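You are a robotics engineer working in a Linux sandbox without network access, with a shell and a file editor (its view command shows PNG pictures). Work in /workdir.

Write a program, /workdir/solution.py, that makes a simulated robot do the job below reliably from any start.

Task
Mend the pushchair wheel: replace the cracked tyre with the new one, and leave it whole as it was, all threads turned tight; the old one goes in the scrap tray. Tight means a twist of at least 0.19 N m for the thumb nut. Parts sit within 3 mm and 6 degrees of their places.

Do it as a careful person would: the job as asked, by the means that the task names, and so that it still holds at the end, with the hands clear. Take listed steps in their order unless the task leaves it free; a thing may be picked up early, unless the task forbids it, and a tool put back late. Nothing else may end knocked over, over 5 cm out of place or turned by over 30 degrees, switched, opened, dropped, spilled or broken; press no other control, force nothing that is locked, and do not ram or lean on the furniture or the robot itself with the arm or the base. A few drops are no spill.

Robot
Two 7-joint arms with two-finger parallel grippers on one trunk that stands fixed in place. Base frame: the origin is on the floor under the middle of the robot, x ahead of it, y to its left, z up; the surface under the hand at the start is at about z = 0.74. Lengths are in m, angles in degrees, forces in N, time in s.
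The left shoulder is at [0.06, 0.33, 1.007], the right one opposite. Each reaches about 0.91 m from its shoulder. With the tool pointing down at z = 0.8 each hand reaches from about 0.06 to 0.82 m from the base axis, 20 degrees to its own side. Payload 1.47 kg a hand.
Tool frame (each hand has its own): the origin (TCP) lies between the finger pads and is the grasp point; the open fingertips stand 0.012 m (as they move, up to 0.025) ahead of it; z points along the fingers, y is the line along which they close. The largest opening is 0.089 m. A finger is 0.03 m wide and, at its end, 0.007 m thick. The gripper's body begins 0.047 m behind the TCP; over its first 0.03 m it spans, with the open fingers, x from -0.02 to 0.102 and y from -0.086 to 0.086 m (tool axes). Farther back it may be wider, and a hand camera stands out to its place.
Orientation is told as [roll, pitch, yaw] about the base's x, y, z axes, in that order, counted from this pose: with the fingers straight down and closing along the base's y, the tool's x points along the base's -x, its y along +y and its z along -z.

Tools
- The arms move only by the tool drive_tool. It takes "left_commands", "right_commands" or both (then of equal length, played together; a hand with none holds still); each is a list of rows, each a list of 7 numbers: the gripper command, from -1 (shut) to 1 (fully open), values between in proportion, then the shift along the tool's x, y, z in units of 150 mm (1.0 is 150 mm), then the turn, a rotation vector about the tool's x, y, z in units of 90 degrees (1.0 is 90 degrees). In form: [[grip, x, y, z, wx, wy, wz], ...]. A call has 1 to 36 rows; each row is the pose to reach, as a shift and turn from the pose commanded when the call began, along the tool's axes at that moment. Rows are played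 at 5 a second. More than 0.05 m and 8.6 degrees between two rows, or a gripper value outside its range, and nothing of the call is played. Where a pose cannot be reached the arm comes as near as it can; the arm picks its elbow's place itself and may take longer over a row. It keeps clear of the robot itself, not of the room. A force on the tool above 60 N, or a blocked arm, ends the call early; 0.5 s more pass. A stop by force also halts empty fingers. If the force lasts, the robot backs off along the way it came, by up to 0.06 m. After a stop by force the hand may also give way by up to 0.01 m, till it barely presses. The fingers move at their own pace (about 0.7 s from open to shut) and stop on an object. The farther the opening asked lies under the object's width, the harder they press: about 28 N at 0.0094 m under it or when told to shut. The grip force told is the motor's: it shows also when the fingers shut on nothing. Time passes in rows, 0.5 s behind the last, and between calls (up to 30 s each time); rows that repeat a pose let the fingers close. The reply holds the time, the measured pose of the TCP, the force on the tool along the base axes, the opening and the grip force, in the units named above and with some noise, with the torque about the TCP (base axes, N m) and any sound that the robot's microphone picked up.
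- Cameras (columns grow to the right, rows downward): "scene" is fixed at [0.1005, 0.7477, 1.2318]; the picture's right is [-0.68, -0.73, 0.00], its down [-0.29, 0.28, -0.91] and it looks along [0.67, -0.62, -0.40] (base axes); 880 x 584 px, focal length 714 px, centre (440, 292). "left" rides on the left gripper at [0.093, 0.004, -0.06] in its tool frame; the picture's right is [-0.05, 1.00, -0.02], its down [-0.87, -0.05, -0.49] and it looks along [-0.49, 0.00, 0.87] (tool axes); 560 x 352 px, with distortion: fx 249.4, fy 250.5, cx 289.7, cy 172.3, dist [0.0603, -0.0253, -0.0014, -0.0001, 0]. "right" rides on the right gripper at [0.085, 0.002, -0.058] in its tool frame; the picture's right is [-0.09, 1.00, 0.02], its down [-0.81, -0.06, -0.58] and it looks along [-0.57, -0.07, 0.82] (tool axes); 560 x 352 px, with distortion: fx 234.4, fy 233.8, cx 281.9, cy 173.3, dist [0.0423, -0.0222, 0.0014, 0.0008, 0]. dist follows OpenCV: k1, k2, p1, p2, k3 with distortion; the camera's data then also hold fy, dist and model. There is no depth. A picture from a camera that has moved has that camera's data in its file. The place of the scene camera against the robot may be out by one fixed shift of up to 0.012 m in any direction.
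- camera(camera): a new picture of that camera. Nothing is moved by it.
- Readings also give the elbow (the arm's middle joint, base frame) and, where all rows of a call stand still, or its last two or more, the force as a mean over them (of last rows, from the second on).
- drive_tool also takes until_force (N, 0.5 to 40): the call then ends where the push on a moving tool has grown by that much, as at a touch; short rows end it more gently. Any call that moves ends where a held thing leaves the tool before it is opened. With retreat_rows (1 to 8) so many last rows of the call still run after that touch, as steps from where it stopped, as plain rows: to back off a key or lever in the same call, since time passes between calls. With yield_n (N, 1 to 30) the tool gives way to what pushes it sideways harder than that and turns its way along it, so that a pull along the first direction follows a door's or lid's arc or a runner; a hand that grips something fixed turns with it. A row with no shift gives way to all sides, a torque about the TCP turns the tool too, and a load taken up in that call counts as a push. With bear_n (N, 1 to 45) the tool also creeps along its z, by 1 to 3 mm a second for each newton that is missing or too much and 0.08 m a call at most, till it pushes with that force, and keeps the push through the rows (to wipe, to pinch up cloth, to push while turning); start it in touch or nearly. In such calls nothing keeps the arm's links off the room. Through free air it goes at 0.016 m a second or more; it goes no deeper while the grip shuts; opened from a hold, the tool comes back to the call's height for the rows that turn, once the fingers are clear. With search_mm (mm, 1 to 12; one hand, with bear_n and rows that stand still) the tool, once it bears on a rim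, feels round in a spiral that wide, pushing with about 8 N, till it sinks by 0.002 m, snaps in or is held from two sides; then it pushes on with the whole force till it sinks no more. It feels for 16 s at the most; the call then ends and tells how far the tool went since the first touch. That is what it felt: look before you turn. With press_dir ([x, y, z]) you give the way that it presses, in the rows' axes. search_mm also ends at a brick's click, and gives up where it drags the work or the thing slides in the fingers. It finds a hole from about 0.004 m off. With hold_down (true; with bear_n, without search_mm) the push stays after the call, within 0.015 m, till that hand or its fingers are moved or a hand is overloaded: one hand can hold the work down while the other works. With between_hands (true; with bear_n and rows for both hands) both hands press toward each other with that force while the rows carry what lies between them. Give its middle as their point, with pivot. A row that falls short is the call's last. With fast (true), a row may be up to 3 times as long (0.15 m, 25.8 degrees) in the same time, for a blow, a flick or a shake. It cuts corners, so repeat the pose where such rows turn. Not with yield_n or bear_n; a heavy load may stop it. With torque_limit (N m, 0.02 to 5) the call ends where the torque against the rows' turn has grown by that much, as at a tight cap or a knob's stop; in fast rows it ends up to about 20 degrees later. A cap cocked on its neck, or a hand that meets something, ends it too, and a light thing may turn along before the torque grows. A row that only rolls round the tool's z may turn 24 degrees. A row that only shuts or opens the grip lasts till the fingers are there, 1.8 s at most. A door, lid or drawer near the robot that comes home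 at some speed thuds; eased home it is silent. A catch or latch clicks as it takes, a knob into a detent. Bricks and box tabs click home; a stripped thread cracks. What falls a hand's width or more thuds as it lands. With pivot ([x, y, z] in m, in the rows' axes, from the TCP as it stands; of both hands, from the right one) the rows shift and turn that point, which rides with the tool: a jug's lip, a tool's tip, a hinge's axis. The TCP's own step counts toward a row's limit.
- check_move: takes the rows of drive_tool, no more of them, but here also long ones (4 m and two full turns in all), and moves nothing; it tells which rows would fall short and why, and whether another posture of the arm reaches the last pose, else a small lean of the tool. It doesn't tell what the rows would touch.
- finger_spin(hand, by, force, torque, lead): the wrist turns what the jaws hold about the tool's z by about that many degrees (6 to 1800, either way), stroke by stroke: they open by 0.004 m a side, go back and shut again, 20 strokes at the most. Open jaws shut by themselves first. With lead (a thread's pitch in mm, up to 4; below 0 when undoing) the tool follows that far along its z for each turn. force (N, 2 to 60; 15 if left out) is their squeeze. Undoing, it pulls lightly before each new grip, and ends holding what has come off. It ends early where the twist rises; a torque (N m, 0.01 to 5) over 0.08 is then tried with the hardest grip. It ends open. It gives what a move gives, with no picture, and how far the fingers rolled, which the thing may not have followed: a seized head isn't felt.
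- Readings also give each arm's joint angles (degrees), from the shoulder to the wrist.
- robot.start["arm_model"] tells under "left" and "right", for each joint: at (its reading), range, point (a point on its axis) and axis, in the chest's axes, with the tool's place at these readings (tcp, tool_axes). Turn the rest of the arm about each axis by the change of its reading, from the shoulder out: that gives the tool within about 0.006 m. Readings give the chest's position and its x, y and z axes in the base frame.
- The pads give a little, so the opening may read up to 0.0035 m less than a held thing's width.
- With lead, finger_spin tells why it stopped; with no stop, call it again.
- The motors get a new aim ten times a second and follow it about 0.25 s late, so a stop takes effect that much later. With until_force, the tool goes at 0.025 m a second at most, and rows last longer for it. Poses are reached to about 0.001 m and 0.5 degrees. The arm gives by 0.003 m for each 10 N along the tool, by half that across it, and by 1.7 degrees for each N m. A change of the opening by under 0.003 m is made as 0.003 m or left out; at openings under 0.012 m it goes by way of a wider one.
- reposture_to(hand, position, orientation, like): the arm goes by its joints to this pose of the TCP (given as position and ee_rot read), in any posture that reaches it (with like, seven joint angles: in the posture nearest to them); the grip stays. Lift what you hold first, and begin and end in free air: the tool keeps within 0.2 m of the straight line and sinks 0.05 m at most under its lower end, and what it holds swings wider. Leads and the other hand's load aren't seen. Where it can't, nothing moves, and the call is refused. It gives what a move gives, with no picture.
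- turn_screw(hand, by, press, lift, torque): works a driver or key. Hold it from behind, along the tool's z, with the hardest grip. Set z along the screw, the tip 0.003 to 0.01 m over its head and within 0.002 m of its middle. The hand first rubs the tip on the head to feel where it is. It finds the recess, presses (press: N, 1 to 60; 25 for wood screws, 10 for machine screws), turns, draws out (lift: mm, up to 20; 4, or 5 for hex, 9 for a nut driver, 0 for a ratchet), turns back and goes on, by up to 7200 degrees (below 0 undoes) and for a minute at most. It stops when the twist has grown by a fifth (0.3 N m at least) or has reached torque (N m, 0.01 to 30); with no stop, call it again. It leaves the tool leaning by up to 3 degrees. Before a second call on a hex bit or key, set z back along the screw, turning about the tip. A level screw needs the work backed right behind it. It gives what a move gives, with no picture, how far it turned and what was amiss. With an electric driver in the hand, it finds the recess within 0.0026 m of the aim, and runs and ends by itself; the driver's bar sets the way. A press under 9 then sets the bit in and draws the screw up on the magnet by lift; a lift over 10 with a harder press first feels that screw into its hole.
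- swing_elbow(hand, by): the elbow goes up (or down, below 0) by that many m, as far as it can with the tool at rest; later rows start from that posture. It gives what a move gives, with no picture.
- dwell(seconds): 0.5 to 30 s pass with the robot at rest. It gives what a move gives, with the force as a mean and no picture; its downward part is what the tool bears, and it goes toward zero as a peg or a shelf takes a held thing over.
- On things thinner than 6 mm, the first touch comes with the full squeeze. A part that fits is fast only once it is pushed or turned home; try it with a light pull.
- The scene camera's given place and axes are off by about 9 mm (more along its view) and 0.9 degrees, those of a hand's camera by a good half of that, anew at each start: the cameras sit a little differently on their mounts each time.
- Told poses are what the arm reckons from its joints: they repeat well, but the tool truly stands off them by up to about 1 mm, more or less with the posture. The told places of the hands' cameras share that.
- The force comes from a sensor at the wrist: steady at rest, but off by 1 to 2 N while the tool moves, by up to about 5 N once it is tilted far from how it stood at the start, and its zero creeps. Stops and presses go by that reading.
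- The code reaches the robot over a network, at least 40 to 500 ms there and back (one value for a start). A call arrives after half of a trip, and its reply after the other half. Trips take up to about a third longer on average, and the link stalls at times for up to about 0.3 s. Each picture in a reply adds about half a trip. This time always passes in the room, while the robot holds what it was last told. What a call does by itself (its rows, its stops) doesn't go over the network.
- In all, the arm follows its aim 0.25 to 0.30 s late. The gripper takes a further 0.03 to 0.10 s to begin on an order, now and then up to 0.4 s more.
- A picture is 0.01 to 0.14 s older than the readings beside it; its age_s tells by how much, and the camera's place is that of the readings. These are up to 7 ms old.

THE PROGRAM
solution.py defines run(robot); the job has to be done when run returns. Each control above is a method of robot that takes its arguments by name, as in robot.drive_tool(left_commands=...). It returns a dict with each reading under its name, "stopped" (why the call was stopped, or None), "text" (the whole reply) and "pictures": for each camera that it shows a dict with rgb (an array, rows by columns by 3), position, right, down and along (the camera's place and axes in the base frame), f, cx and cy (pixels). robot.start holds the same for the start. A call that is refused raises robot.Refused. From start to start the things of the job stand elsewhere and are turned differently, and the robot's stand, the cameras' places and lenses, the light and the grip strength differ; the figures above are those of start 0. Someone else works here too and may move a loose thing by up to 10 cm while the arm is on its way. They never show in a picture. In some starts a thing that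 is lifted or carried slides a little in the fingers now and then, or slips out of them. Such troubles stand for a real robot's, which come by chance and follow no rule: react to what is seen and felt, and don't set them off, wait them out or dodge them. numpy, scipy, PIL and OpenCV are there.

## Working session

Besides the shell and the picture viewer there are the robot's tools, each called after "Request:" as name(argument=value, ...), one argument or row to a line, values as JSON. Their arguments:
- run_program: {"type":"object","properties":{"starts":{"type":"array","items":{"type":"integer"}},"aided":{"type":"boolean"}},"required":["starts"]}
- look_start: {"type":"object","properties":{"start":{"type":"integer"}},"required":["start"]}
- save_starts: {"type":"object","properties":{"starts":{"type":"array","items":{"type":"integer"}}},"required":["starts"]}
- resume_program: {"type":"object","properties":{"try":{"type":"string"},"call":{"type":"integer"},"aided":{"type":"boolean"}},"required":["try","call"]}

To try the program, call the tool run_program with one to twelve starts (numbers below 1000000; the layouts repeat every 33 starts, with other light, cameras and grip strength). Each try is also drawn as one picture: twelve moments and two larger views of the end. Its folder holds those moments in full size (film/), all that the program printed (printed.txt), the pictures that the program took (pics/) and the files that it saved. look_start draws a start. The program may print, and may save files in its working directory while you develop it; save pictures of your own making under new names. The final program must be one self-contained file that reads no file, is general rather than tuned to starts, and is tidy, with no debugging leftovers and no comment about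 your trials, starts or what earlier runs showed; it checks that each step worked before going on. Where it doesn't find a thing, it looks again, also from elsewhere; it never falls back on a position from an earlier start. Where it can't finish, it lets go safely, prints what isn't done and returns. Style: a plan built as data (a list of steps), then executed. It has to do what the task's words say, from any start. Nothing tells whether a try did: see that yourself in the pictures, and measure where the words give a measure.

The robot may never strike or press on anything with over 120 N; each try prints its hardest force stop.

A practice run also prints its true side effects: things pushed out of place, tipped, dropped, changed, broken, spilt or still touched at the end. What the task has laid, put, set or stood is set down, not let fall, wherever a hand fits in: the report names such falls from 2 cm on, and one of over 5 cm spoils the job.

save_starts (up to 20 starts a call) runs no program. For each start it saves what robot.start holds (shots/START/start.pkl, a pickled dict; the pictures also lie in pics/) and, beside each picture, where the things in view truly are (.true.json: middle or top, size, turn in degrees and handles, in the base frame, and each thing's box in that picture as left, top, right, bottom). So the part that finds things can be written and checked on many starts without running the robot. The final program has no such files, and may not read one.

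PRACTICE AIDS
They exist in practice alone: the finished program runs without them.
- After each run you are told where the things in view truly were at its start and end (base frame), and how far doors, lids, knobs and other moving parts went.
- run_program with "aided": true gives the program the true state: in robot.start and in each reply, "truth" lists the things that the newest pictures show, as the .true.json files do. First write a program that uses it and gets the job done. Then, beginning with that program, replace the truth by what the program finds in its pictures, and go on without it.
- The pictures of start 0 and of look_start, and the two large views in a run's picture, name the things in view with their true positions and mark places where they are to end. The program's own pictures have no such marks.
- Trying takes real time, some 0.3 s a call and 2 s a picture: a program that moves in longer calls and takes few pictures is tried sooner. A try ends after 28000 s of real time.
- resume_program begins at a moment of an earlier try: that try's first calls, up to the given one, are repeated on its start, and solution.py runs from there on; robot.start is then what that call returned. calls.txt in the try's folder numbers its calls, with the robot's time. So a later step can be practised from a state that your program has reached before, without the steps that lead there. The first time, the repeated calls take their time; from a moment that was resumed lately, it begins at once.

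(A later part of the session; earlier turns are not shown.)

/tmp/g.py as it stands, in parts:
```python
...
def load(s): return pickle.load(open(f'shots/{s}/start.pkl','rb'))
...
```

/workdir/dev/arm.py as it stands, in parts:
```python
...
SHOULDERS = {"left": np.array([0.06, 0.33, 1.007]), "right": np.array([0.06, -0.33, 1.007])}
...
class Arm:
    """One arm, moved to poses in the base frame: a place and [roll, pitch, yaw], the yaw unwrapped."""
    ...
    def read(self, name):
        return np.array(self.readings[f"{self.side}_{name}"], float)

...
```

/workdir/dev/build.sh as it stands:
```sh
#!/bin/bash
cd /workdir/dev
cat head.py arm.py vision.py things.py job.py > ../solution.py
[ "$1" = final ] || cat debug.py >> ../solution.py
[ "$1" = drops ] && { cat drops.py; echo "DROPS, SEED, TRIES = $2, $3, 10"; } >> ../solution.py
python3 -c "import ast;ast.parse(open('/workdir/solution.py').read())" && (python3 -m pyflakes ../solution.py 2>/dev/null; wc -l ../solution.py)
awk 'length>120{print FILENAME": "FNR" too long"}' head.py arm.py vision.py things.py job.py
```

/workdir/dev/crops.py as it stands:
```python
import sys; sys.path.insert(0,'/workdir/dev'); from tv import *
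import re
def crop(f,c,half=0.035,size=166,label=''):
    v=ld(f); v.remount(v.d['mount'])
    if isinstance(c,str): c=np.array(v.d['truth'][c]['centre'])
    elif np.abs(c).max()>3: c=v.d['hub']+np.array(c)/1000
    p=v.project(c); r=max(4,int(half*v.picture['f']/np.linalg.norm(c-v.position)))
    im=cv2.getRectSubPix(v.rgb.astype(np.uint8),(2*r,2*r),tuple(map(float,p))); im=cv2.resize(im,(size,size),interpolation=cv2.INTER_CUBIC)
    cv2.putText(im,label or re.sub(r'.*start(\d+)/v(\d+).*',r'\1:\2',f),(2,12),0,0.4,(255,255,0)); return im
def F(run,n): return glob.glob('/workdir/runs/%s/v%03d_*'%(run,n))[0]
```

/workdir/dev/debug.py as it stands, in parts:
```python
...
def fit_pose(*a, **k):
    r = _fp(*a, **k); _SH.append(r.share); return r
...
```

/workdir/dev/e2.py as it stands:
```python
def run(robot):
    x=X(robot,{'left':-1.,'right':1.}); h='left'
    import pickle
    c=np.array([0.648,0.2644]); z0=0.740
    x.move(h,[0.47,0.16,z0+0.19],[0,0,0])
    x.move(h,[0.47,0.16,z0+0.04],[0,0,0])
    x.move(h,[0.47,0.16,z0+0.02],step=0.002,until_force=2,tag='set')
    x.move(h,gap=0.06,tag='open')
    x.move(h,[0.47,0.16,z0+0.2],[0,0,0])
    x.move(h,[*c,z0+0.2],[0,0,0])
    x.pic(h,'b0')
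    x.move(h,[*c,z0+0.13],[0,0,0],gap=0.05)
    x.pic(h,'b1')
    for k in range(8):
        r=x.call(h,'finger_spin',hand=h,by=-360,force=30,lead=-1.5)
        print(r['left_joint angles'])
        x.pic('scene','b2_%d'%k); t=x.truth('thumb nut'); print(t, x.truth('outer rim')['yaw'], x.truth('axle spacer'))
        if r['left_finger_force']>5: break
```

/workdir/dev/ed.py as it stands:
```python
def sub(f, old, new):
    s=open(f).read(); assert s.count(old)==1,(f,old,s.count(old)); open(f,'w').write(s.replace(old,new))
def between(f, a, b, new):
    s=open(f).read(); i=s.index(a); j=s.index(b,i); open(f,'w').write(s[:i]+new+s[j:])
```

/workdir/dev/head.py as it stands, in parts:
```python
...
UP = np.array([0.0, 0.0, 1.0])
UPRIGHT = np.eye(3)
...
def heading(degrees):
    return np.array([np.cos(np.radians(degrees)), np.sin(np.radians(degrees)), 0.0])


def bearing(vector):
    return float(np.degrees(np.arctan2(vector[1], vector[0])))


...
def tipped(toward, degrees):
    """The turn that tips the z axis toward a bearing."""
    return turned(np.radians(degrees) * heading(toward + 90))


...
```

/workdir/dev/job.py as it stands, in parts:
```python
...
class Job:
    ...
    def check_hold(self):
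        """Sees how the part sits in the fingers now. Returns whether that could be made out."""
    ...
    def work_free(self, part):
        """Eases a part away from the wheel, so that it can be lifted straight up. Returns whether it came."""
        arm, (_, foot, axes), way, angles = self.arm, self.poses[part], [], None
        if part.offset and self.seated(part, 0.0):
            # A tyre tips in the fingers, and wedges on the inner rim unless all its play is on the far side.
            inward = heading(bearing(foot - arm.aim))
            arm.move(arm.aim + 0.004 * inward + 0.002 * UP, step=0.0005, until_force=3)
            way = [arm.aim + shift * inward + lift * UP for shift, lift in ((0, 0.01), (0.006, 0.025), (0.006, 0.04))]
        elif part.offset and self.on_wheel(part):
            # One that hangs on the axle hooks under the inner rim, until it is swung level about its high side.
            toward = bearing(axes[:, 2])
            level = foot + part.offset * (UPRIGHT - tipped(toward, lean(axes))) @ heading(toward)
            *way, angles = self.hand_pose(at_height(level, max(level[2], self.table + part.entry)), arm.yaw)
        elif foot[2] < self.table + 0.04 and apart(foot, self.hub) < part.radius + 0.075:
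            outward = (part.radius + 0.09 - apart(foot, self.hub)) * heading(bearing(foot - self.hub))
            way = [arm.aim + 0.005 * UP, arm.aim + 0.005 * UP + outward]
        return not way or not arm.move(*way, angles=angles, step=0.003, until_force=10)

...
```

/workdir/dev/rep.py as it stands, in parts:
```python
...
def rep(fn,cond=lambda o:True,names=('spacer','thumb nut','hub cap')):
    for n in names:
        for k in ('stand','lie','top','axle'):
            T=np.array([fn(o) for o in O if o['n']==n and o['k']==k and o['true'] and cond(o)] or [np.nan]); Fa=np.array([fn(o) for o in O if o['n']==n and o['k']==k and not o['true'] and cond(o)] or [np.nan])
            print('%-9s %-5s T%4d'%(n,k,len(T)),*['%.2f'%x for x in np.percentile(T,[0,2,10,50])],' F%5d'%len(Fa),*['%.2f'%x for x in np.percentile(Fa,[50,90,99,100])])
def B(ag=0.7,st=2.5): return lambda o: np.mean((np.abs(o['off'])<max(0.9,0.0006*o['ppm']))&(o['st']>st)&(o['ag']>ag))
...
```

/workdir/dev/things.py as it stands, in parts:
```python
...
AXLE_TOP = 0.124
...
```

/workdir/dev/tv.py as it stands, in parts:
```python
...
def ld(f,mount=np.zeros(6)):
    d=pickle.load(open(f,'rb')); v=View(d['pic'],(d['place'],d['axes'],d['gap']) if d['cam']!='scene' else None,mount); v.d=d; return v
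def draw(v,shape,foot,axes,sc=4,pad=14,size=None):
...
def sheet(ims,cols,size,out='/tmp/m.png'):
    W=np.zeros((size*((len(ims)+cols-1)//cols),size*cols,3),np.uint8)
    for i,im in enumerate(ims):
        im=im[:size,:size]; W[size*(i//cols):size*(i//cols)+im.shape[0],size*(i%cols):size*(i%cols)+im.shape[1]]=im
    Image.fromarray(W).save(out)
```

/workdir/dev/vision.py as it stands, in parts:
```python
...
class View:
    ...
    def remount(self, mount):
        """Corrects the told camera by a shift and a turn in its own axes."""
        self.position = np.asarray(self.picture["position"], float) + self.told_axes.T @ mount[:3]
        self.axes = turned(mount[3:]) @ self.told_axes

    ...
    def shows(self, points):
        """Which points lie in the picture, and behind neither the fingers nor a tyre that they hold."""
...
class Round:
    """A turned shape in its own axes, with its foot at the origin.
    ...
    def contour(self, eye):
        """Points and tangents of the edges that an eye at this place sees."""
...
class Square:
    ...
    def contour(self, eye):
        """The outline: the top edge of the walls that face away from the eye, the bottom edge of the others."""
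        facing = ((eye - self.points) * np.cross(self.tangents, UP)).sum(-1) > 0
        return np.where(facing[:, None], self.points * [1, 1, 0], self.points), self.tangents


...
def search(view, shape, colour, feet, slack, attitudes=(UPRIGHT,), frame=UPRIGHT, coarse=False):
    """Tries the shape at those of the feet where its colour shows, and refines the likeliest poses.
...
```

Request:
run_program(
  starts=[49,59,61,9,20,55,50,26],
  aided=true,
)

```text
start 49: the program ran to its end; ended at 1176 s after 606 calls; force stops 0; side effects: none; picture: runs/028_start49/film.png
truly, at the start (base frame, m): new tyre middle [0.655, -0.006, 0.751], turned -115.0 degrees; outer rim middle [0.625, 0.243, 0.812], turned -81.0 degrees; hub cap middle [0.625, 0.243, 0.849], turned -81.0 degrees; cracked tyre middle [0.625, 0.243, 0.795], turned -81.0 degrees; scrap top [0.603, 0.462, 0.74], turned -85.0 degrees; scrap tray middle [0.603, 0.462, 0.75], turned -85.0 degrees
truly, at the end (base frame, m): inner rim middle [0.625, 0.243, 0.785], turned -88.0 degrees; new tyre middle [0.655, -0.006, 0.751], turned -115.0 degrees; outer rim middle [0.416, 0.121, 0.752], turned -102.0 degrees; axle spacer middle [0.476, 0.322, 0.741], turned -104.0 degrees; thumb nut middle [0.536, 0.111, 0.743], turned 83.0 degrees; hub cap middle [0.465, 0.241, 0.755], turned -54.0 degrees; cracked tyre middle [0.626, 0.243, 0.795], turned -100.0 degrees; scrap top [0.603, 0.462, 0.74], turned -85.0 degrees; scrap tray middle [0.603, 0.462, 0.75], turned -85.0 degrees; wheel leaflet middle [0.962, 0.241, 0.869], turned -77.0 degrees
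Trying to trial: the left arm did not arrive: the place is out of reach
Trying to trial: the cracked tyre sat askew in the fingers
The wheel is mended, and the cracked tyre lies in the scrap tray.

start 59: the program ran to its end; ended at 1165 s after 587 calls; force stops 0; side effects: none; picture: runs/028_start59/film.png
truly, at the start (base frame, m): inner rim middle [0.675, -0.169, 0.783], turned -88.0 degrees; new tyre middle [0.702, -0.42, 0.749], turned -152.0 degrees; outer rim middle [0.675, -0.169, 0.81], turned -88.0 degrees; hub cap middle [0.675, -0.169, 0.847], turned -88.0 degrees; cracked tyre middle [0.675, -0.169, 0.793], turned -88.0 degrees; scrap top [0.598, 0.1, 0.738], turned -89.0 degrees; scrap tray middle [0.598, 0.1, 0.748], turned -89.0 degrees
truly, at the end (base frame, m): inner rim middle [0.675, -0.169, 0.783], turned -93.0 degrees; new tyre middle [0.702, -0.42, 0.749], turned -152.0 degrees; outer rim middle [0.461, -0.315, 0.75], turned -100.0 degrees; axle spacer middle [0.521, -0.215, 0.739], turned -68.0 degrees; thumb nut middle [0.521, -0.124, 0.741], turned 103.0 degrees; hub cap middle [0.591, -0.306, 0.752], turned 59.0 degrees; cracked tyre middle [0.674, -0.169, 0.793], turned -98.0 degrees; scrap top [0.598, 0.1, 0.738], turned -89.0 degrees; wheel leaflet middle [0.959, -0.072, 0.867], turned -87.0 degrees; scrap tray middle [0.598, 0.1, 0.748], turned -89.0 degrees
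The wheel is mended, and the cracked tyre lies in the scrap tray.

start 61: the program ran to its end; ended at 1316 s after 638 calls; force stops 0; side effects: none; picture: runs/028_start61/film.png
truly, at the start (base frame, m): new tyre middle [0.455, 0.457, 0.765], turned -34.0 degrees; outer rim middle [0.637, 0.284, 0.826], turned -77.0 degrees; hub cap middle [0.637, 0.284, 0.862], turned -77.0 degrees; cracked tyre middle [0.637, 0.284, 0.809], turned -77.0 degrees; scrap top [0.654, 0.004, 0.754], turned -79.0 degrees; scrap tray middle [0.654, 0.004, 0.764], turned -79.0 degrees
truly, at the end (base frame, m): inner rim middle [0.636, 0.284, 0.799], turned -85.0 degrees; new tyre middle [0.455, 0.457, 0.765], turned -34.0 degrees; outer rim middle [0.438, 0.103, 0.766], turned -86.0 degrees; axle spacer middle [0.498, 0.203, 0.755], turned -62.0 degrees; thumb nut middle [0.628, 0.443, 0.757], turned -71.0 degrees; hub cap middle [0.478, 0.302, 0.768], turned -66.0 degrees; cracked tyre middle [0.636, 0.283, 0.809], turned 79.0 degrees; scrap top [0.654, 0.004, 0.754], turned -79.0 degrees; wheel leaflet middle [0.935, 0.235, 0.882], turned -65.0 degrees; scrap tray middle [0.654, 0.004, 0.764], turned -79.0 degrees
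Trying to take the spacer off: the left arm did not arrive: stopped in row 6 (left hand): the held thing left the tool; the commanded pose is now the measured one
Trying to take the outer rim off: the left arm did not arrive: stopped in row 6 (left hand): the held thing left the tool; the commanded pose is now the measured one
The wheel is mended, and the cracked tyre lies in the scrap tray.

start 9: the program ran to its end; ended at 1310 s after 599 calls; force stops 0; side effects: none; picture: runs/028_start9/film.png
truly, at the start (base frame, m): new tyre middle [0.597, 0.356, 0.752], turned -148.0 degrees; outer rim middle [0.622, 0.228, 0.813], turned -85.0 degrees; hub cap middle [0.622, 0.228, 0.85], turned -85.0 degrees; cracked tyre middle [0.622, 0.228, 0.796], turned -85.0 degrees; scrap top [0.688, -0.066, 0.741], turned -98.0 degrees
truly, at the end (base frame, m): inner rim middle [0.622, 0.228, 0.786], turned -95.0 degrees; new tyre middle [0.597, 0.356, 0.752], turned -148.0 degrees; outer rim middle [0.408, 0.079, 0.753], turned -112.0 degrees; axle spacer middle [0.477, 0.292, 0.742], turned -138.0 degrees; thumb nut middle [0.528, 0.099, 0.744], turned -99.0 degrees; hub cap middle [0.468, 0.19, 0.755], turned -43.0 degrees; cracked tyre middle [0.622, 0.228, 0.796], turned 53.0 degrees; scrap top [0.688, -0.066, 0.741], turned -98.0 degrees; wheel leaflet middle [0.927, 0.128, 0.87], turned -82.0 degrees; scrap tray middle [0.688, -0.066, 0.751], turned -98.0 degrees
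Trying to take the spacer off: the left arm did not arrive: stopped in row 9 (left hand): the held thing left the tool; the commanded pose is now the measured one
The wheel is mended, and the cracked tyre lies in the scrap tray.

start 20: the program ran to its end; ended at 1432 s after 602 calls; force stops 0; side effects: none; picture: runs/028_start20/film.png
truly, at the start (base frame, m): new tyre middle [0.702, 0.378, 0.756], turned -63.0 degrees; outer rim middle [0.695, 0.116, 0.817], turned -94.0 degrees; hub cap middle [0.695, 0.116, 0.854], turned -94.0 degrees; cracked tyre middle [0.695, 0.116, 0.8], turned -94.0 degrees; scrap top [0.661, -0.085, 0.745], turned -90.0 degrees; scrap tray middle [0.661, -0.085, 0.755], turned -90.0 degrees
truly, at the end (base frame, m): inner rim middle [0.694, 0.116, 0.79], turned -98.0 degrees; new tyre middle [0.702, 0.378, 0.756], turned -63.0 degrees; outer rim middle [0.454, 0.014, 0.757], turned -135.0 degrees; axle spacer middle [0.515, 0.194, 0.746], turned -93.0 degrees; thumb nut middle [0.585, 0.234, 0.748], turned 75.0 degrees; hub cap middle [0.534, 0.112, 0.759], turned -60.0 degrees; cracked tyre middle [0.694, 0.116, 0.8], turned 152.0 degrees; scrap top [0.661, -0.085, 0.745], turned -90.0 degrees; scrap tray middle [0.661, -0.085, 0.755], turned -90.0 degrees; wheel leaflet middle [0.954, 0.064, 0.873], turned -96.0 degrees
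Trying to take the outer rim off: the left arm did not arrive: stopped in row 8 (left hand): the held thing left the tool; the commanded pose is now the measured one
Trying to trial: the left arm did not arrive: the place is out of reach
Trying to trial: the left arm did not arrive: the place is out of reach
The wheel is mended, and the cracked tyre lies in the scrap tray.

start 55: the program ran to its end; ended at 1362 s after 604 calls; force stops 0; side effects: none; picture: runs/028_start55/film.png
truly, at the start (base frame, m): new tyre middle [0.524, 0.265, 0.764], turned -76.0 degrees; outer rim middle [0.651, 0.073, 0.825], turned -85.0 degrees; hub cap middle [0.651, 0.073, 0.862], turned -85.0 degrees; cracked tyre middle [0.651, 0.073, 0.808], turned -85.0 degrees; scrap top [0.613, -0.151, 0.753], turned -129.0 degrees; scrap tray middle [0.613, -0.151, 0.763], turned -129.0 degrees
truly, at the end (base frame, m): inner rim middle [0.651, 0.072, 0.798], turned -78.0 degrees; new tyre middle [0.524, 0.265, 0.764], turned -76.0 degrees; outer rim middle [0.383, 0.044, 0.765], turned -102.0 degrees; axle spacer middle [0.654, 0.224, 0.754], turned -70.0 degrees; thumb nut middle [0.504, 0.013, 0.756], turned -153.0 degrees; hub cap middle [0.494, 0.104, 0.767], turned -59.0 degrees; cracked tyre middle [0.652, 0.072, 0.808], turned 125.0 degrees; scrap top [0.613, -0.151, 0.753], turned -129.0 degrees; scrap tray middle [0.613, -0.151, 0.763], turned -129.0 degrees; wheel leaflet middle [0.923, 0.216, 0.882], turned -76.0 degrees
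The wheel is mended, and the cracked tyre lies in the scrap tray.

start 50: the program ran to its end; ended at 2175 s after 954 calls; force stops 0; side effects: none; picture: runs/028_start50/film.png
truly, at the start (base frame, m): new tyre middle [0.637, 0.371, 0.76], turned -25.0 degrees; outer rim middle [0.635, 0.159, 0.821], turned -92.0 degrees; hub cap middle [0.635, 0.159, 0.858], turned -92.0 degrees; cracked tyre middle [0.635, 0.159, 0.804], turned -92.0 degrees; scrap top [0.649, -0.067, 0.749], turned -73.0 degrees
truly, at the end (base frame, m): inner rim middle [0.762, 0.332, 0.754], turned -83.0 degrees; new tyre middle [0.637, 0.371, 0.76], turned -25.0 degrees; outer rim middle [0.389, 0.049, 0.761], turned -116.0 degrees; axle spacer middle [0.479, 0.129, 0.75], turned -52.0 degrees; thumb nut middle [0.509, 0.057, 0.752], turned -132.0 degrees; hub cap middle [0.51, 0.257, 0.764], turned -85.0 degrees; cracked tyre middle [0.626, 0.161, 0.78], turned 66.0 degrees; scrap top [0.649, -0.067, 0.749], turned -73.0 degrees; scrap tray middle [0.649, -0.067, 0.759], turned -73.0 degrees
Trying to trial: the cracked tyre met something on its way down
Trying to trial: the cracked tyre sat askew in the fingers
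Trying to x: the cracked tyre is not to be seen
Trying to x: the cracked tyre is not to be seen
The wheel is mended, and the cracked tyre lies in the scrap tray.

start 26: the program ran to its end; ended at 1162 s after 588 calls; force stops 0; side effects: none; picture: runs/028_start26/film.png
truly, at the start (base frame, m): new tyre middle [0.702, -0.42, 0.749], turned -152.0 degrees; outer rim middle [0.675, -0.169, 0.81], turned -88.0 degrees; hub cap middle [0.675, -0.169, 0.847], turned -88.0 degrees; cracked tyre middle [0.675, -0.169, 0.793], turned -88.0 degrees; scrap top [0.598, 0.1, 0.738], turned -89.0 degrees; scrap tray middle [0.598, 0.1, 0.748], turned -89.0 degrees
truly, at the end (base frame, m): inner rim middle [0.675, -0.169, 0.783], turned -88.0 degrees; new tyre middle [0.702, -0.42, 0.749], turned -152.0 degrees; outer rim middle [0.466, -0.271, 0.75], turned -94.0 degrees; axle spacer middle [0.547, -0.07, 0.739], turned -104.0 degrees; thumb nut middle [0.586, -0.301, 0.741], turned 65.0 degrees; hub cap middle [0.516, -0.151, 0.752], turned -83.0 degrees; cracked tyre middle [0.675, -0.168, 0.793], turned -61.0 degrees; scrap top [0.598, 0.1, 0.738], turned -89.0 degrees; wheel leaflet middle [0.959, -0.072, 0.867], turned -87.0 degrees; scrap tray middle [0.598, 0.1, 0.748], turned -89.0 degrees
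The wheel is mended, and the cracked tyre lies in the scrap tray.
```

```bash
cd /workdir/dev && for s in S C K H; do echo -n "== $s:"; for b in '(1.5, 0)' '(-1.5, 0)' '(0, 1.8)' '(-3, 0)'; do echo -n "  $b $(cat ../runs/028_*/log.txt | grep "TRIAL $s $b" | grep -c ' ok ')/$(cat ../runs/028_*/log.txt | grep "TRIAL $s $b" | grep -c JAM)"; done; echo; done; grep "TRIAL" ../runs/028_*/log.txt | grep -v "ok.*rim (\(49\|50\), 0)" | sed 's/.*start//; s/.log.*TRIAL//; s/  */ /g' | cut -c1-240; grep -h JOINTS ../runs/028_*/log.txt | sed 's/array//g; s/  */ /g' | head -3; grep -h "TRIAL [CK]" ../runs/028_start{49,20}/log.txt | sed 's/.*TRIAL//; s/  */ /g'; ./ctx 028_start49 "out of reach" 2 5 250
```

```text
== S:  (1.5, 0) 5/3  (-1.5, 0) 8/0  (0, 1.8) 6/2  (-3, 0) 8/0
== C:  (1.5, 0) 6/2  (-1.5, 0) 8/0  (0, 1.8) 8/0  (-3, 0) 8/0
== K:  (1.5, 0) 7/1  (-1.5, 0) 8/0  (0, 1.8) 8/0  (-3, 0) 8/0
== H:  (1.5, 0) 7/0  (-1.5, 0) 8/0  (0, 1.8) 8/0  (-3, 0) 8/0
26 S (1.5, 0) JAM gap 20.8>20.8 lean [-4.7 1.6] 1.7/0.2:-0,0 1.4/14.5:-0,-2 rim (50, 4)
49 C (1.5, 0) JAM gap 20.9>20.9 lean [-2.9 0.7] 0.8/-0.7:-1,1 0.5/26.0:0,-2 rim (66, 3)
49 S (0, 1.8) JAM gap 21.7>21.7 lean [-2.9 1. ] -0.2/0.8:-2,0 0.0/7.6:-1,-1 rim (50, 2)
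49 K (0, 1.8) ok gap 20.1>19.4 lean [ 2.6 -10.8] -0.2/0.2:0,1 -0.6/28.6:0,-3 rim (61, 4)
49 S (-3, 0) ok gap 21.3>21.3 lean [-1.4 0.3] -3.2/0.0:1,0 -3.1/30.8:0,-1 rim (80, 4)
49 K (-3, 0) ok gap 20.5>20.5 lean [-2.7 -1.1] -2.5/0.3:2,0 -1.0/30.2:1,-1 rim (79, 2)
50 S (1.5, 0) JAM gap 22.4>22.4 lean [0. 0.7] 1.3/0.1:-0,0 1.0/30.2:0,-1 rim (70, 3)
50 C (1.5, 0) JAM gap 21.8>21.1 lean [0.5 0.4] 0.6/0.0:-2,0 -1.2/21.7:1,-4 rim (62, 3)
50 K (1.5, 0) JAM gap 20.1>20.1 lean [2. 0.2] 1.5/0.0:-0,0 0.8/7.6:1,-1 rim (51, 4)
50 S (0, 1.8) JAM gap 21.8>21.1 lean [0.9 3.6] -0.2/0.0:0,-1 0.7/15.2:0,-2 rim (50, 4)
50 H (-3, 0) ok gap 20.7>20.7 lean [-0.3 0.5] -2.3/-0.2:1,-0 -2.3/-0.2:-0,-0 -2.3/-0.2:-1,-0 -2.0/2.8:-0,-1 -2.0/4.3:-0,-2 -2.0/7.4:-1,-2 -1.9/9.3:-1,-2 -1.8/11.8:-0,-2 -1.6/14.1:-3,-2 -1.7/16.2:-1,-3 -1.5/18.5:-0,-3 -1.9/22.3:-0,-3 -1.7/24
59 S (1.5, 0) JAM gap 20.8>20.8 lean [4.3 0.4] -0.1/0.1:-2,0 0.3/7.5:-2,-1 rim (51, 3)
[1418] JOINTS [(([ 121.2, -62.9, -29.9, 85.9, -47.9, 143.3, -174.9]), ([ 20.7, 52.2, 118.1])), (([ 28.1, -25.7, -17.3, 93.5, -7.5, 110.9, -110.4]), ([ -0.5, -38.2, 129.3]))]
[1157] JOINTS [(([-20.7, -25.5, 12.8, 95.2, 5.8, 109.7, 112.7]), ([ -1.1, 29.1, 129.4])), (([ 61. , -34.1, -32.9, 94.1, -19.6, 114.2, -95.6]), ([ 2.3, -45.5, 127.4]))]
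[1172] JOINTS [(([-41.4, -28.6, 24.3, 94.6, 12.2, 111.2, 104.8]), ([ 0.1, 24.9, 128.7])), (([ 0.7, -24.7, -0.5, 95.3, -0.1, 109.1, -119.9]), ([ -1.5, -33.1, 129.5]))]
 C (1.5, 0) JAM gap 20.9>20.9 lean [-2.9 0.7] 0.8/-0.7:-1,1 0.5/26.0:0,-2 rim (66, 3)
 K (1.5, 0) ok gap 21.3>21.3 lean [-3.6 -0.7] 0.7/0.0:-1,1 -1.1/30.4:-0,-0 rim (49, 0)
 C (-1.5, 0) ok gap 20.9>20.9 lean [-4.3 1.1] -1.1/0.3:-0,0 -1.5/31.2:-0,-1 rim (49, 0)
 K (-1.5, 0) ok gap 21.7>21.3 lean [-3.7 0.9] -1.6/0.5:0,0 -1.1/30.9:0,-1 rim (49, 0)
 C (0, 1.8) ok gap 22.0>21.7 lean [-3.4 0.4] -0.4/-0.6:-2,0 -0.8/31.2:-0,-1 rim (49, 0)
 K (0, 1.8) ok gap 20.1>19.4 lean [ 2.6 -10.8] -0.2/0.2:0,1 -0.6/28.6:0,-3 rim (61, 4)
 C (-3, 0) ok gap 21.7>21.3 lean [-3.3 0.5] -1.9/0.7:1,0 -2.6/31.1:0,-1 rim (49, 0)
 K (-3, 0) ok gap 20.5>20.5 lean [-2.7 -1.1] -2.5/0.3:2,0 -1.0/30.2:1,-1 rim (79, 2)
 C (1.5, 0) ok gap 22.1>22.1 lean [-0.6 0.5] 1.3/-0.1:-2,1 0.9/29.9:-0,-1 rim (50, 0)
 K (1.5, 0) ok gap 22.1>21.6 lean [-2.5 0.6] 0.2/0.1:-7,1 -5.0/30.2:-1,-1 rim (50, 0)
 C (-1.5, 0) ok gap 22.1>21.6 lean [-1.2 0.8] -0.8/-0.3:0,0 -0.4/30.5:-0,-1 rim (50, 0)
 K (-1.5, 0) ok gap 22.4>22.1 lean [-2.4 0.6] -0.8/1.1:-0,-0 -1.6/30.9:-0,-2 rim (50, 0)
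 C (0, 1.8) ok gap 21.3>21.3 lean [-1.1 0.4] 0.1/0.3:-0,0 0.2/30.3:-0,-2 rim (50, 0)
 K (0, 1.8) ok gap 20.7>20.4 lean [-2.1 -0.8] 0.8/-0.2:-0,-0 0.2/30.5:-1,-1 rim (50, 0)
 C (-3, 0) ok gap 22.1>21.6 lean [-1.8 0.6] -2.7/-0.1:1,-0 -2.5/30.2:0,-2 rim (50, 0)
 K (-3, 0) ok gap 20.7>20.4 lean [-1.8 0.6] -0.6/-0.1:4,-0 7.0/29.2:0,-2 rim (50, 0)
[ 842] v090 between cracked tyre 0.48
[ 853] TRIAL K (0, 1.8) ok gap 20.1>19.4 lean [ 2.6 -10.8] -0.2/0.2:0,1 -0.6/28.6:0,-3 rim (61, 4)
[ 856] TROUBLE the left arm did not arrive: the place is out of reach ['trial', 'pick', 'rise']
[ 858] reposture_to [] [] p [-264.2 88.8 499.8] yaw -39 F [ 0.3 0. -0.7] gap 15.6
[ 860] == trial
[ 860] roomiest cracked tyre [21.7 52.3 95. ] [ 2.6 10.8 -15.4]
```

```bash
cd /workdir/dev && grep -n "ELBOW\|reposture\|TROUBLE\|out of reach\|JOINTS" ../runs/028_start20/log.txt | sed 's/array//g; s/  */ /g' | cut -c1-260; grep -B3 "TRIAL . (-3, 0)" ../runs/028_start49/log.txt | grep -o "v[0-9]* between\|TRIAL.*)" | cut -c1-30; python3 - <<'E'
from crops import *
import pickle
print(pickle.load(open('/workdir/shots/20/start.pkl','rb'))['left_joint angles'])
fs=sorted(glob.glob('/workdir/runs/028_start49/v*check_hold.pkl'))
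ims=[]
for f in fs:
    d=pickle.load(open(f,'rb'))
    if d['hold'][0]=='cracked tyre' and abs(d['place'][2]-d['z0']-0.13)<0.004:
        t=d['truth']['inner rim']; h=round((t['centre'][2]-d['z0'])*1000)
        im=np.asarray(d['pic']['rgb']).astype(np.uint8).copy(); cv2.putText(im,'%s %d'%(f[-19:-15],h),(4,16),0,0.6,(255,255,0)); ims.append((h,im))
ims.sort(key=lambda x:-x[0]); sel=[i for h,i in ims[:2]+ims[-2:]]
cv2.imwrite('/tmp/ir.png',np.vstack([np.hstack(sel[:2]),np.hstack(sel[2:])])[...,::-1])
E
```

```text
3:[ 6] ELBOW right [ 1.3 -43.1 128.3] [ 51.7 -30.4 -29.2 93.1 -15.8 113.3 -135.2] [ 36. -33. 124.]
65:[ 446] TROUBLE the left arm did not arrive: stopped in row 8 (left hand): the held thing left the tool; the commanded pose is now the measured one ['set_aside', 'take', 'pick_with', 'pick', 'rise']
277:[1282] TROUBLE the left arm did not arrive: the place is out of reach ['trial', 'pick', 'rise']
280:[1288] ELBOW left [ 20.4 52.2 118.3] [ 120.5 -62.3 -30.4 85.8 -47.4 142.8 -175.7] [ 36. 33. 124.1]
281:[1288] reposture_to [] [] p [-334.3 213.4 500.2] yaw -148 F [-0.2 0. -1.3] gap 20.4
302:[1364] drive_tool [] ['left hand out of reach, approached as far as the arm can: row 5 (row 5: joint 1, 7 at its end (1 is at the shoulder); short by 0.0 m and 3.0 degrees)'] p [ 15.7 51.8 184.9] yaw -59 F [-0.2 -0.5 -1. ] gap 21.6
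304:[1368] drive_tool ['until_force'] ['left hand out of reach, approached as far as the arm can: row 4 (row 4: joint 1, 7 at its end (1 is at the shoulder); short by 0.01 m and 1.0 degrees)'] p [ 17.8 53.5 158.2] yaw -29 F [-0.2 -0.1 -1.3] gap 21.6
306:[1369] TROUBLE the left arm did not arrive: the place is out of reach ['trial', 'put_on', 'lower']
309:[1379] reposture_to [] [] p [-334.7 213.3 500.1] yaw -32 F [-0.1 0.1 -1.2] gap 21.6
318:[1411] reposture_to [] [] p [-334.6 -446.2 500.2] yaw -25 F [-0.8 -0.9 -0.4] gap 88.8
319:[1416] reposture_to [] [] p [-334.6 213.4 499.9] yaw -189 F [-0.2 -0.3 0.2] gap 36.1
321:[1418] JOINTS [(([ 121.2, -62.9, -29.9, 85.9, -47.9, 143.3, -174.9]), ([ 20.7, 52.2, 118.1])), (([ 28.1, -25.7, -17.3, 93.5, -7.5, 110.9, -110.4]), ([ -0.5, -38.2, 129.3]))]
v109 between
TRIAL S (-3, 0) ok gap 21.3>21
v115 between
TRIAL C (-3, 0) ok gap 21.7>21
v121 between
TRIAL K (-3, 0) ok gap 20.5>20
v127 between
TRIAL H (-3, 0) ok gap 21.3>21
[94.0, -34.4, -50.2, 105.4, -26.0, 97.5, -134.4]
```

View /tmp/ir.png

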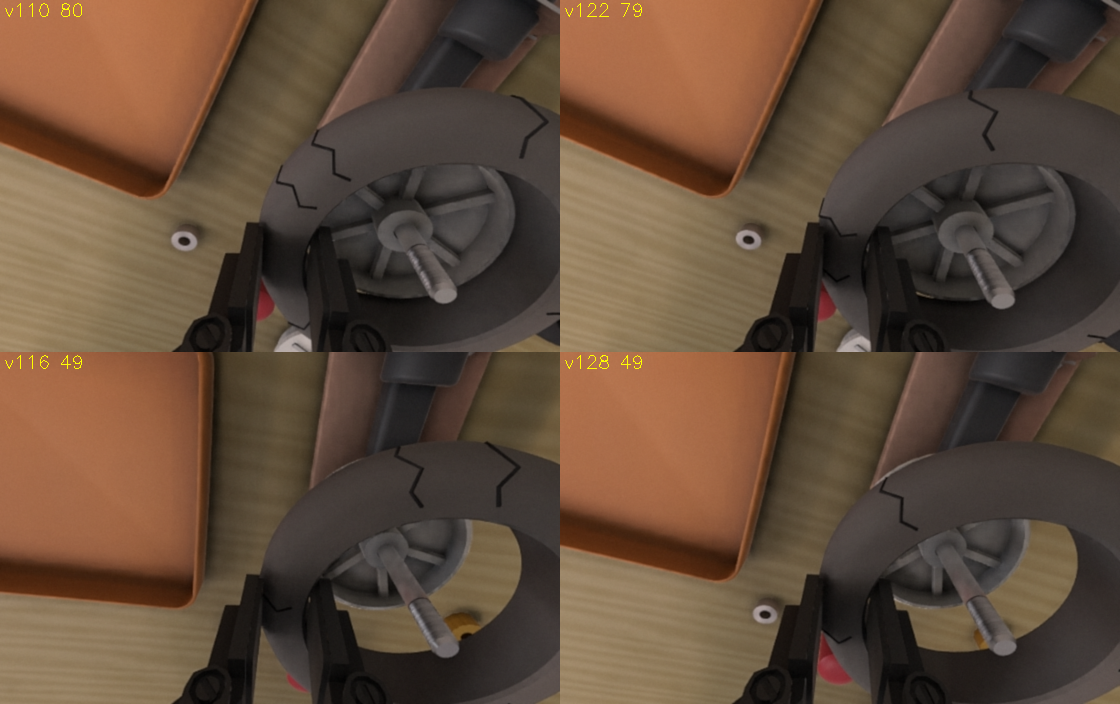

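```bash
cd /workdir/dev && cat tv.py oj.py | head -40; cat > t9.py <<'E'
from crops import *
import pickle, re
IR = Round((0.03, 0.044), [(0.055, 0.044), (0.045, 0.058), (0.0135, 0.058), (0.0053, 0.058)], drums=[(0.0056, 0.058, AXLE_TOP),(0.048,0.044,0.0575)])
BOSS = Round((0.03, 0.044), [(0.0135, 0.058)], drums=[(0.0056, 0.058, AXLE_TOP)])
LIP = Round((0.03, 0.044), [(0.045, 0.058),(0.0135, 0.058)], drums=[(0.0056, 0.058, AXLE_TOP)])
rows=[]
for d in sorted(glob.glob('/workdir/runs/02[78]_*')):
    last=None
    for l in open(d+'/log.txt'):
        m=re.search(r'v(\d+) between',l)
        if m: last=int(m.group(1))
        if 'TRIAL' in l:
            f=F(d.split('/')[-1],last+1); v=ld(f); D=v.d; v.remount(D['mount'])
            rel=(D['hub']-D['place'])@D['axes']; t=D['truth']['inner rim']; h=round((t['centre'][2]-D['z0'])*1000)
            v.tyre_in_hand=(D['place']+D['axes']@D['hold'][1], D['axes']@D['hold'][2])
            jam='JAM' in l
            sh=[0,0,0] if jam else [fit_pose(v,S,D['hub'],UPRIGHT,[0.0005,0.0005,0.001,0.01,0.01,0]).share for S in (IR,BOSS,LIP)]
            rows.append((l.split('TRIAL ')[1][0],abs(rel[1])*1000,rel[0]*1000,jam,h,sh,f))
r=[x for x in rows if x[0] in 'SH']; r.sort(key=lambda x:x[1])
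print(' '.join('%.1f/%.1f%s'%(x[1],x[2],'-JAM' if x[3] else '-UP' if x[4]>51 else '') for x in r))
for k in range(3):
    print(k,'seated',np.percentile([x[5][k] for x in rows if not x[3] and x[4]<=51],[0,1,5,20,50]).round(2),'lifted',[round(x[5][k],2) for x in rows if not x[3] and x[4]>51])
E
./build.sh final; python3 t9.py
```

```text
import pickle,glob,json,sys
from PIL import Image
for f in ('head.py','arm.py','vision.py','things.py'): exec(open('/workdir/dev/'+f).read())
np.set_printoptions(suppress=True,precision=2,linewidth=170)
def ld(f,mount=np.zeros(6)):
    d=pickle.load(open(f,'rb')); v=View(d['pic'],(d['place'],d['axes'],d['gap']) if d['cam']!='scene' else None,mount); v.d=d; return v
def draw(v,shape,foot,axes,sc=4,pad=14,size=None):
    p,_=shape.contour((v.position-foot)@axes); P=foot+p@axes.T; s=v.shows(P); px=v.project(P)
    H,W=v.rgb.shape[:2]
    lo=np.clip(px.min(0)-pad,0,[W-9,H-9]).astype(int); hi=np.clip(px.max(0)+pad,lo+8,[W,H]).astype(int)
    if size: sc=size/max(hi-lo)
    im=cv2.resize(v.rgb[lo[1]:hi[1],lo[0]:hi[0]],None,fx=sc,fy=sc,interpolation=cv2.INTER_CUBIC)
    im=np.clip(im*min(2.5,230/np.percentile(im,99)),0,255).astype(np.uint8)
    for q,k in zip(px,s):
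        q=(q-lo+0.5)*sc-0.5; cv2.circle(im,(int(round(q[0])),int(round(q[1]))),1,(0,255,0) if k else (0,0,255),-1)
    return im
def sheet(ims,cols,size,out='/tmp/m.png'):
    W=np.zeros((size*((len(ims)+cols-1)//cols),size*cols,3),np.uint8)
    for i,im in enumerate(ims):
        im=im[:size,:size]; W[size*(i//cols):size*(i//cols)+im.shape[0],size*(i%cols):size*(i%cols)+im.shape[1]]=im
    Image.fromarray(W).save(out)
"""offline Job from a pickle"""
import sys; sys.path.insert(0,'/workdir/dev')
from crops import *
import tv, time
exec(open('/workdir/dev/job.py').read(), tv.__dict__)
from tv import *
PARTS={p.name:p for p in (CAP,NUT,SPACER,RIM,OLD_TYRE,NEW_TYRE)}
def oj(run,n):
    v=ld(F(run,n)); d=v.d; v.remount(d['mount']); j=Job.__new__(Job); j.hub=d['hub']; j.tray=Sighting(*d['tray'])
    j.poses={PARTS[k]:Sighting(*s) for k,s in d['poses'].items()}; j.hold=None
    return j,v
def show(j,v,p,s):
    t=v.d['truth'].get({'spacer':'axle spacer'}.get(p.name,p.name))
    return 'none' if not s.share else '%.2f lean %.0f/%s err %s'%(s.share,lean(s.axes),t['tilt'],((s.foot+p.height/2*s.axes[:,2]-t['centre'])*1000).round(1))
1502 ../solution.py
56.9/-0.1 57.1/-0.1 57.3/-0.0 57.6/0.1 57.6/-2.0 57.7/1.1-JAM 57.9/-0.3 57.9/0.9-JAM 57.9/-1.8 58.0/-0.6 58.0/0.6 58.1/-0.2 58.2/1.2 58.2/0.6 58.2/-2.0 58.3/0.3 58.4/-1.7 58.4/0.2 58.5/-0.2 58.5/-3.5 58.5/-1.3 58.6/0.3 58.6/2.1 58.7/1.3 58.7/0.1 58.7/-0.3-JAM 58.7/-0.5-JAM 58.9/0.6 58.9/0.0 58.9/0.1 58.9/-0.2 58.9/-0.5 58.9/0.3 59.0/-0.8 59.0/-0.4 59.0/-0.4 59.1/-1.4 59.2/1.3 59.2/-0.9 59.3/0.8 59.3/-0.4 59.3/0.8 59.3/-0.8 59.3/-1.1-JAM 59.3/-1.3 59.4/2.5 59.5/-0.6 59.5/0.6 59.6/-0.9 59.6/0.1-UP 59.6/0.1 59.8/-0.9 59.8/0.8 59.8/-0.1 59.8/0.9 59.9/3.0 60.0/-0.2 60.0/-0.0 60.0/-0.1 60.2/-0.1 60.3/-0.1 60.3/-0.2 60.4/-0.2 60.4/1.7 60.5/0.9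 60.6/1.3 60.6/-0.7 60.6/-0.4 60.7/0.2-UP 60.9/0.9 61.5/0.0 61.8/-0.9 61.9/0.3 62.4/-0.4 62.7/1.5 63.6/-1.0 64.8/6.8 65.5/3.0 67.2/2.1
0 seated [0. 0. 0. 0. 0.] lifted [0.31, 0.0, 0.08, 0.0]
1 seated [0.   0.   0.   0.43 0.7 ] lifted [0.29, 0.04, 0.07, 0.0]
2 seated [0.   0.   0.   0.51 0.74] lifted [0.31, 0.14, 0.08, 0.08]
```

```bash
cd /workdir/dev && python3 - <<'E'
from ed import *
sub('t9.py',"fit_pose(v,S,D['hub'],UPRIGHT,[0.0005,0.0005,0.001,0.01,0.01,0]).share for S in (IR,BOSS,LIP)]","search(v,S,{},D['hub']+np.arange(0.068,0.102,0.001)[:,None]*UP,[0.001,0.001,0.003,0.05,0.05,0],T).share for S,T in ((L2,[UPRIGHT]),(L2,[UPRIGHT]+[tipped(t,4) for t in range(0,360,60)]),(L3,[UPRIGHT]+[tipped(t,4) for t in range(0,360,60)]))]")
sub('t9.py',"rows=[]","L2=Round((0.03,0),[(0.045,0),(0.0135,0)]); L3=Round((0.03,0),[(0.045,0),(0.048,0),(0.0135,0)]); rows=[]")
sub('t9.py',"[0,1,5,20,50]","[50,90,99,100]")
E
python3 t9.py | tail -3
```

```text
0 seated [0.   0.46 0.57 0.61] lifted [0.64, 0.47, 0.68, 0.58]
1 seated [0.4  0.5  0.58 0.63] lifted [0.75, 0.61, 0.68, 0.62]
2 seated [0.35 0.46 0.52 0.57] lifted [0.73, 0.62, 0.68, 0.63]
```

```bash
cd /workdir/dev && cat > t10.py <<'E'
from crops import *
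import pickle, re
LIP = Round((0.03, 0), [(0.045, 0),(0.0135, 0)])
rows=[]
for d in sorted(glob.glob('/workdir/runs/02[78]_*')):
    last=None
    for l in open(d+'/log.txt'):
        m=re.search(r'v(\d+) between',l)
        if m: last=int(m.group(1))
        if 'TRIAL' in l and 'JAM' not in l:
            f=F(d.split('/')[-1],last+1); v=ld(f); D=v.d; v.remount(D['mount'])
            t=D['truth']['inner rim']; h=round((t['centre'][2]-D['z0'])*1000)
            v.tyre_in_hand=(D['place']+D['axes']@D['hold'][1], D['axes']@D['hold'][2])
            s=fit_pose(v,LIP,D['hub']+0.058*UP,UPRIGHT,[0.0005,0.0005,0.001,0.01,0.01,0])
            p,_=LIP.contour(v.position-D['hub']-0.058*UP)
            rows.append((s.share,h,v.shows(D['hub']+0.058*UP+p).mean(),draw(v,LIP,D['hub']+0.058*UP,UPRIGHT,size=250,pad=40)))
rows.sort(key=lambda r:r[0])
print([(round(r[0],2),r[1],round(r[2],2)) for r in rows[:60]])
sheet([r[3] for r in rows[:48:4]],4,250)
E
python3 t10.py
```

```text
[(0.0, 49, np.float64(0.27)), (0.0, 49, np.float64(0.26)), (0.0, 49, np.float64(0.26)), (0.08, 85, np.float64(0.42)), (0.12, 79, np.float64(0.51)), (0.2, 80, np.float64(0.46)), (0.27, 61, np.float64(0.6)), (0.33, 49, np.float64(0.41)), (0.33, 49, np.float64(0.41)), (0.34, 50, np.float64(0.42)), (0.38, 50, np.float64(0.38)), (0.38, 50, np.float64(0.46)), (0.39, 49, np.float64(0.42)), (0.4, 50, np.float64(0.43)), (0.4, 49, np.float64(0.47)), (0.41, 49, np.float64(0.53)), (0.41, 50, np.float64(0.48)), (0.43, 49, np.float64(0.45)), (0.44, 50, np.float64(0.46)), (0.44, 50, np.float64(0.41)), (0.45, 50, np.float64(0.38)), (0.45, 49, np.float64(0.31)), (0.45, 49, np.float64(0.4)), (0.45, 49, np.float64(0.43)), (0.46, 50, np.float64(0.45)), (0.46, 49, np.float64(0.42)), (0.46, 49, np.float64(0.51)), (0.46, 49, np.float64(0.42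)), (0.46, 49, np.float64(0.45)), (0.46, 50, np.float64(0.34)), (0.47, 50, np.float64(0.51)), (0.47, 50, np.float64(0.48)), (0.47, 49, np.float64(0.44)), (0.48, 50, np.float64(0.46)), (0.49, 50, np.float64(0.47)), (0.49, 49, np.float64(0.48)), (0.49, 49, np.float64(0.49)), (0.49, 50, np.float64(0.5)), (0.5, 50, np.float64(0.37)), (0.51, 49, np.float64(0.58)), (0.51, 49, np.float64(0.35)), (0.51, 49, np.float64(0.35)), (0.52, 50, np.float64(0.49)), (0.52, 49, np.float64(0.35)), (0.52, 50, np.float64(0.52)), (0.52, 49, np.float64(0.5)), (0.53, 49, np.float64(0.49)), (0.53, 50, np.float64(0.49)), (0.53, 50, np.float64(0.46)), (0.53, 49, np.float64(0.38)), (0.53, 50, np.float64(0.48)), (0.53, 49, np.float64(0.48)), (0.54, 50, np.float64(0.34)), (0.54, 50, np.float64(0.47)), (0.55, 50, np.float64(0.36)), (0.55, 49, np.float64(0.42)), (0.55, 49, np.float64(0.47)), (0.55, 49, np.float64(0.48)), (0.56, 49, np.float64(0.45)), (0.56, 50, np.float64(0.37))]
```

View /tmp/m.png

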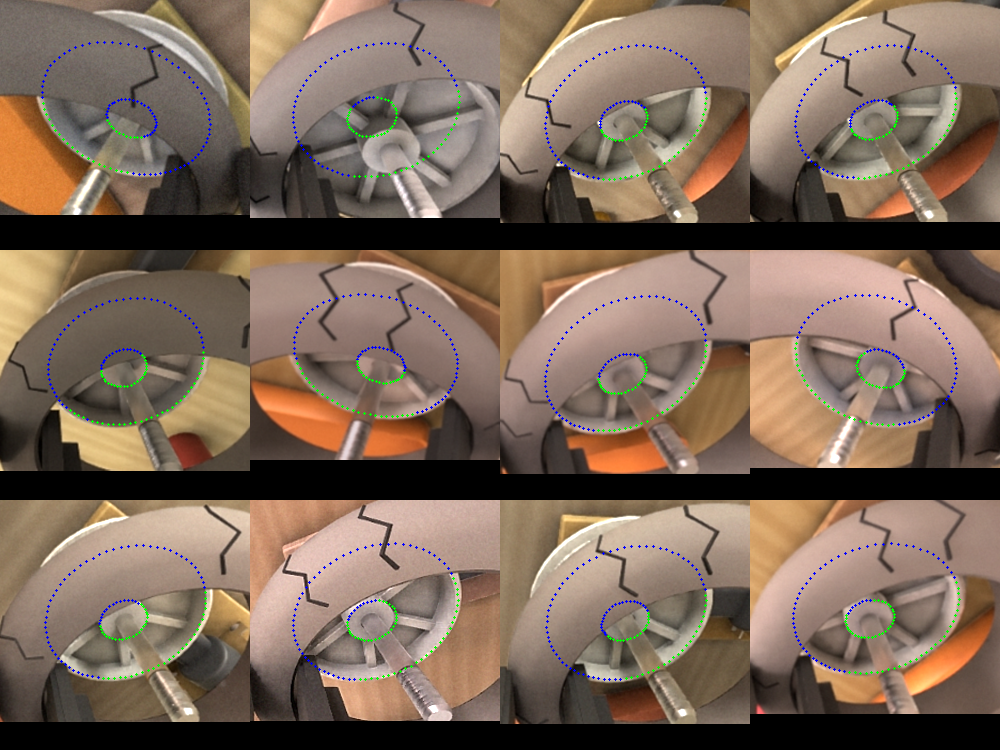

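```bash
cd /workdir/dev && python3 - <<'E'
s=open('t10.py').read()
s=s[:s.index("            s=fit_pose")]+'''            rows.append((h,[fit_pose(v,Round((0.03,0),c),D['hub']+0.058*UP,UPRIGHT,[0.0005,0.0005,0.001,0.01,0.01,0]).share for c in C]))
for k,c in enumerate(C): print(c,np.sort([r[1][k] for r in rows if r[0]<52])[[0,2,4,6,8,12,20,100]].round(2),[round(r[1][k],2) for r in rows if r[0]>51])
'''
s=s.replace("rows=[]","rows=[]; C=[[(r,0)]+b for r in (0.046,0.0465,0.047,0.0475,0.048) for b in ([],[(0.0135,0)])]")
open('t11.py','w').write(s)
E
python3 t11.py
```

```text
[(0.046, 0)] [0.   0.   0.   0.   0.   0.   0.   0.68] [0.25, 0.19, 0.11, 0.27]
[(0.046, 0), (0.0135, 0)] [0.   0.   0.34 0.38 0.4  0.41 0.43 0.57] [0.25, 0.16, 0.14, 0.18]
[(0.0465, 0)] [0.   0.   0.   0.   0.   0.   0.   0.67] [0.28, 0.19, 0.07, 0.23]
[(0.0465, 0), (0.0135, 0)] [0.   0.   0.33 0.4  0.42 0.44 0.47 0.55] [0.29, 0.16, 0.1, 0.16]
[(0.047, 0)] [0.   0.   0.   0.   0.   0.   0.   0.72] [0.29, 0.12, 0.15, 0.22]
[(0.047, 0), (0.0135, 0)] [0.   0.   0.37 0.39 0.42 0.46 0.48 0.6 ] [0.27, 0.15, 0.14, 0.14]
[(0.0475, 0)] [0.   0.   0.   0.   0.   0.   0.   0.71] [0.22, 0.11, 0.14, 0.33]
[(0.0475, 0), (0.0135, 0)] [0.   0.   0.   0.38 0.44 0.48 0.52 0.63] [0.22, 0.11, 0.15, 0.33]
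[(0.048, 0)] [0.   0.   0.   0.   0.   0.   0.   0.73] [0.28, 0.04, 0.07, 0.38]
[(0.048, 0), (0.0135, 0)] [0.   0.   0.   0.38 0.45 0.51 0.54 0.69] [0.25, 0.13, 0.1, 0.24]
```

```bash
cd /workdir/dev && python3 - <<'E'
from ed import *
between('job.py',"            # A tyre tips in the fingers","        elif part.offset and self.on_wheel",'''            # A tyre that rubs on the inner rim drags it along. The axle would then stop the last, sideways leg.
            outward = heading(bearing(arm.aim - foot))
            way = [arm.aim + shift * outward + lift * UP for shift, lift in ((0.0007, 0), (0.0007, 0.034), (0.02, 0.034))]
''')
sub('job.py',"way = [arm.aim + shift * outward + lift * UP for shift, lift in","way = [arm.aim + out * outward + up * UP for out, up in")
sub('job.py',"angles=angles, step=0.003, until_force=10)","angles=angles, step=0.0015, until_force=8)")
sub('oj.py',"j.hold=None","j.arms=[Arm.__new__(Arm) for _ in SHOULDERS]; j.arm=j.arms[0]\n    for a,s in zip(j.arms,SHOULDERS): a.shoulder=SHOULDERS[s]; a.caution=0; a.hold=None")
E
./build.sh
```

```text
1579 ../solution.py
```

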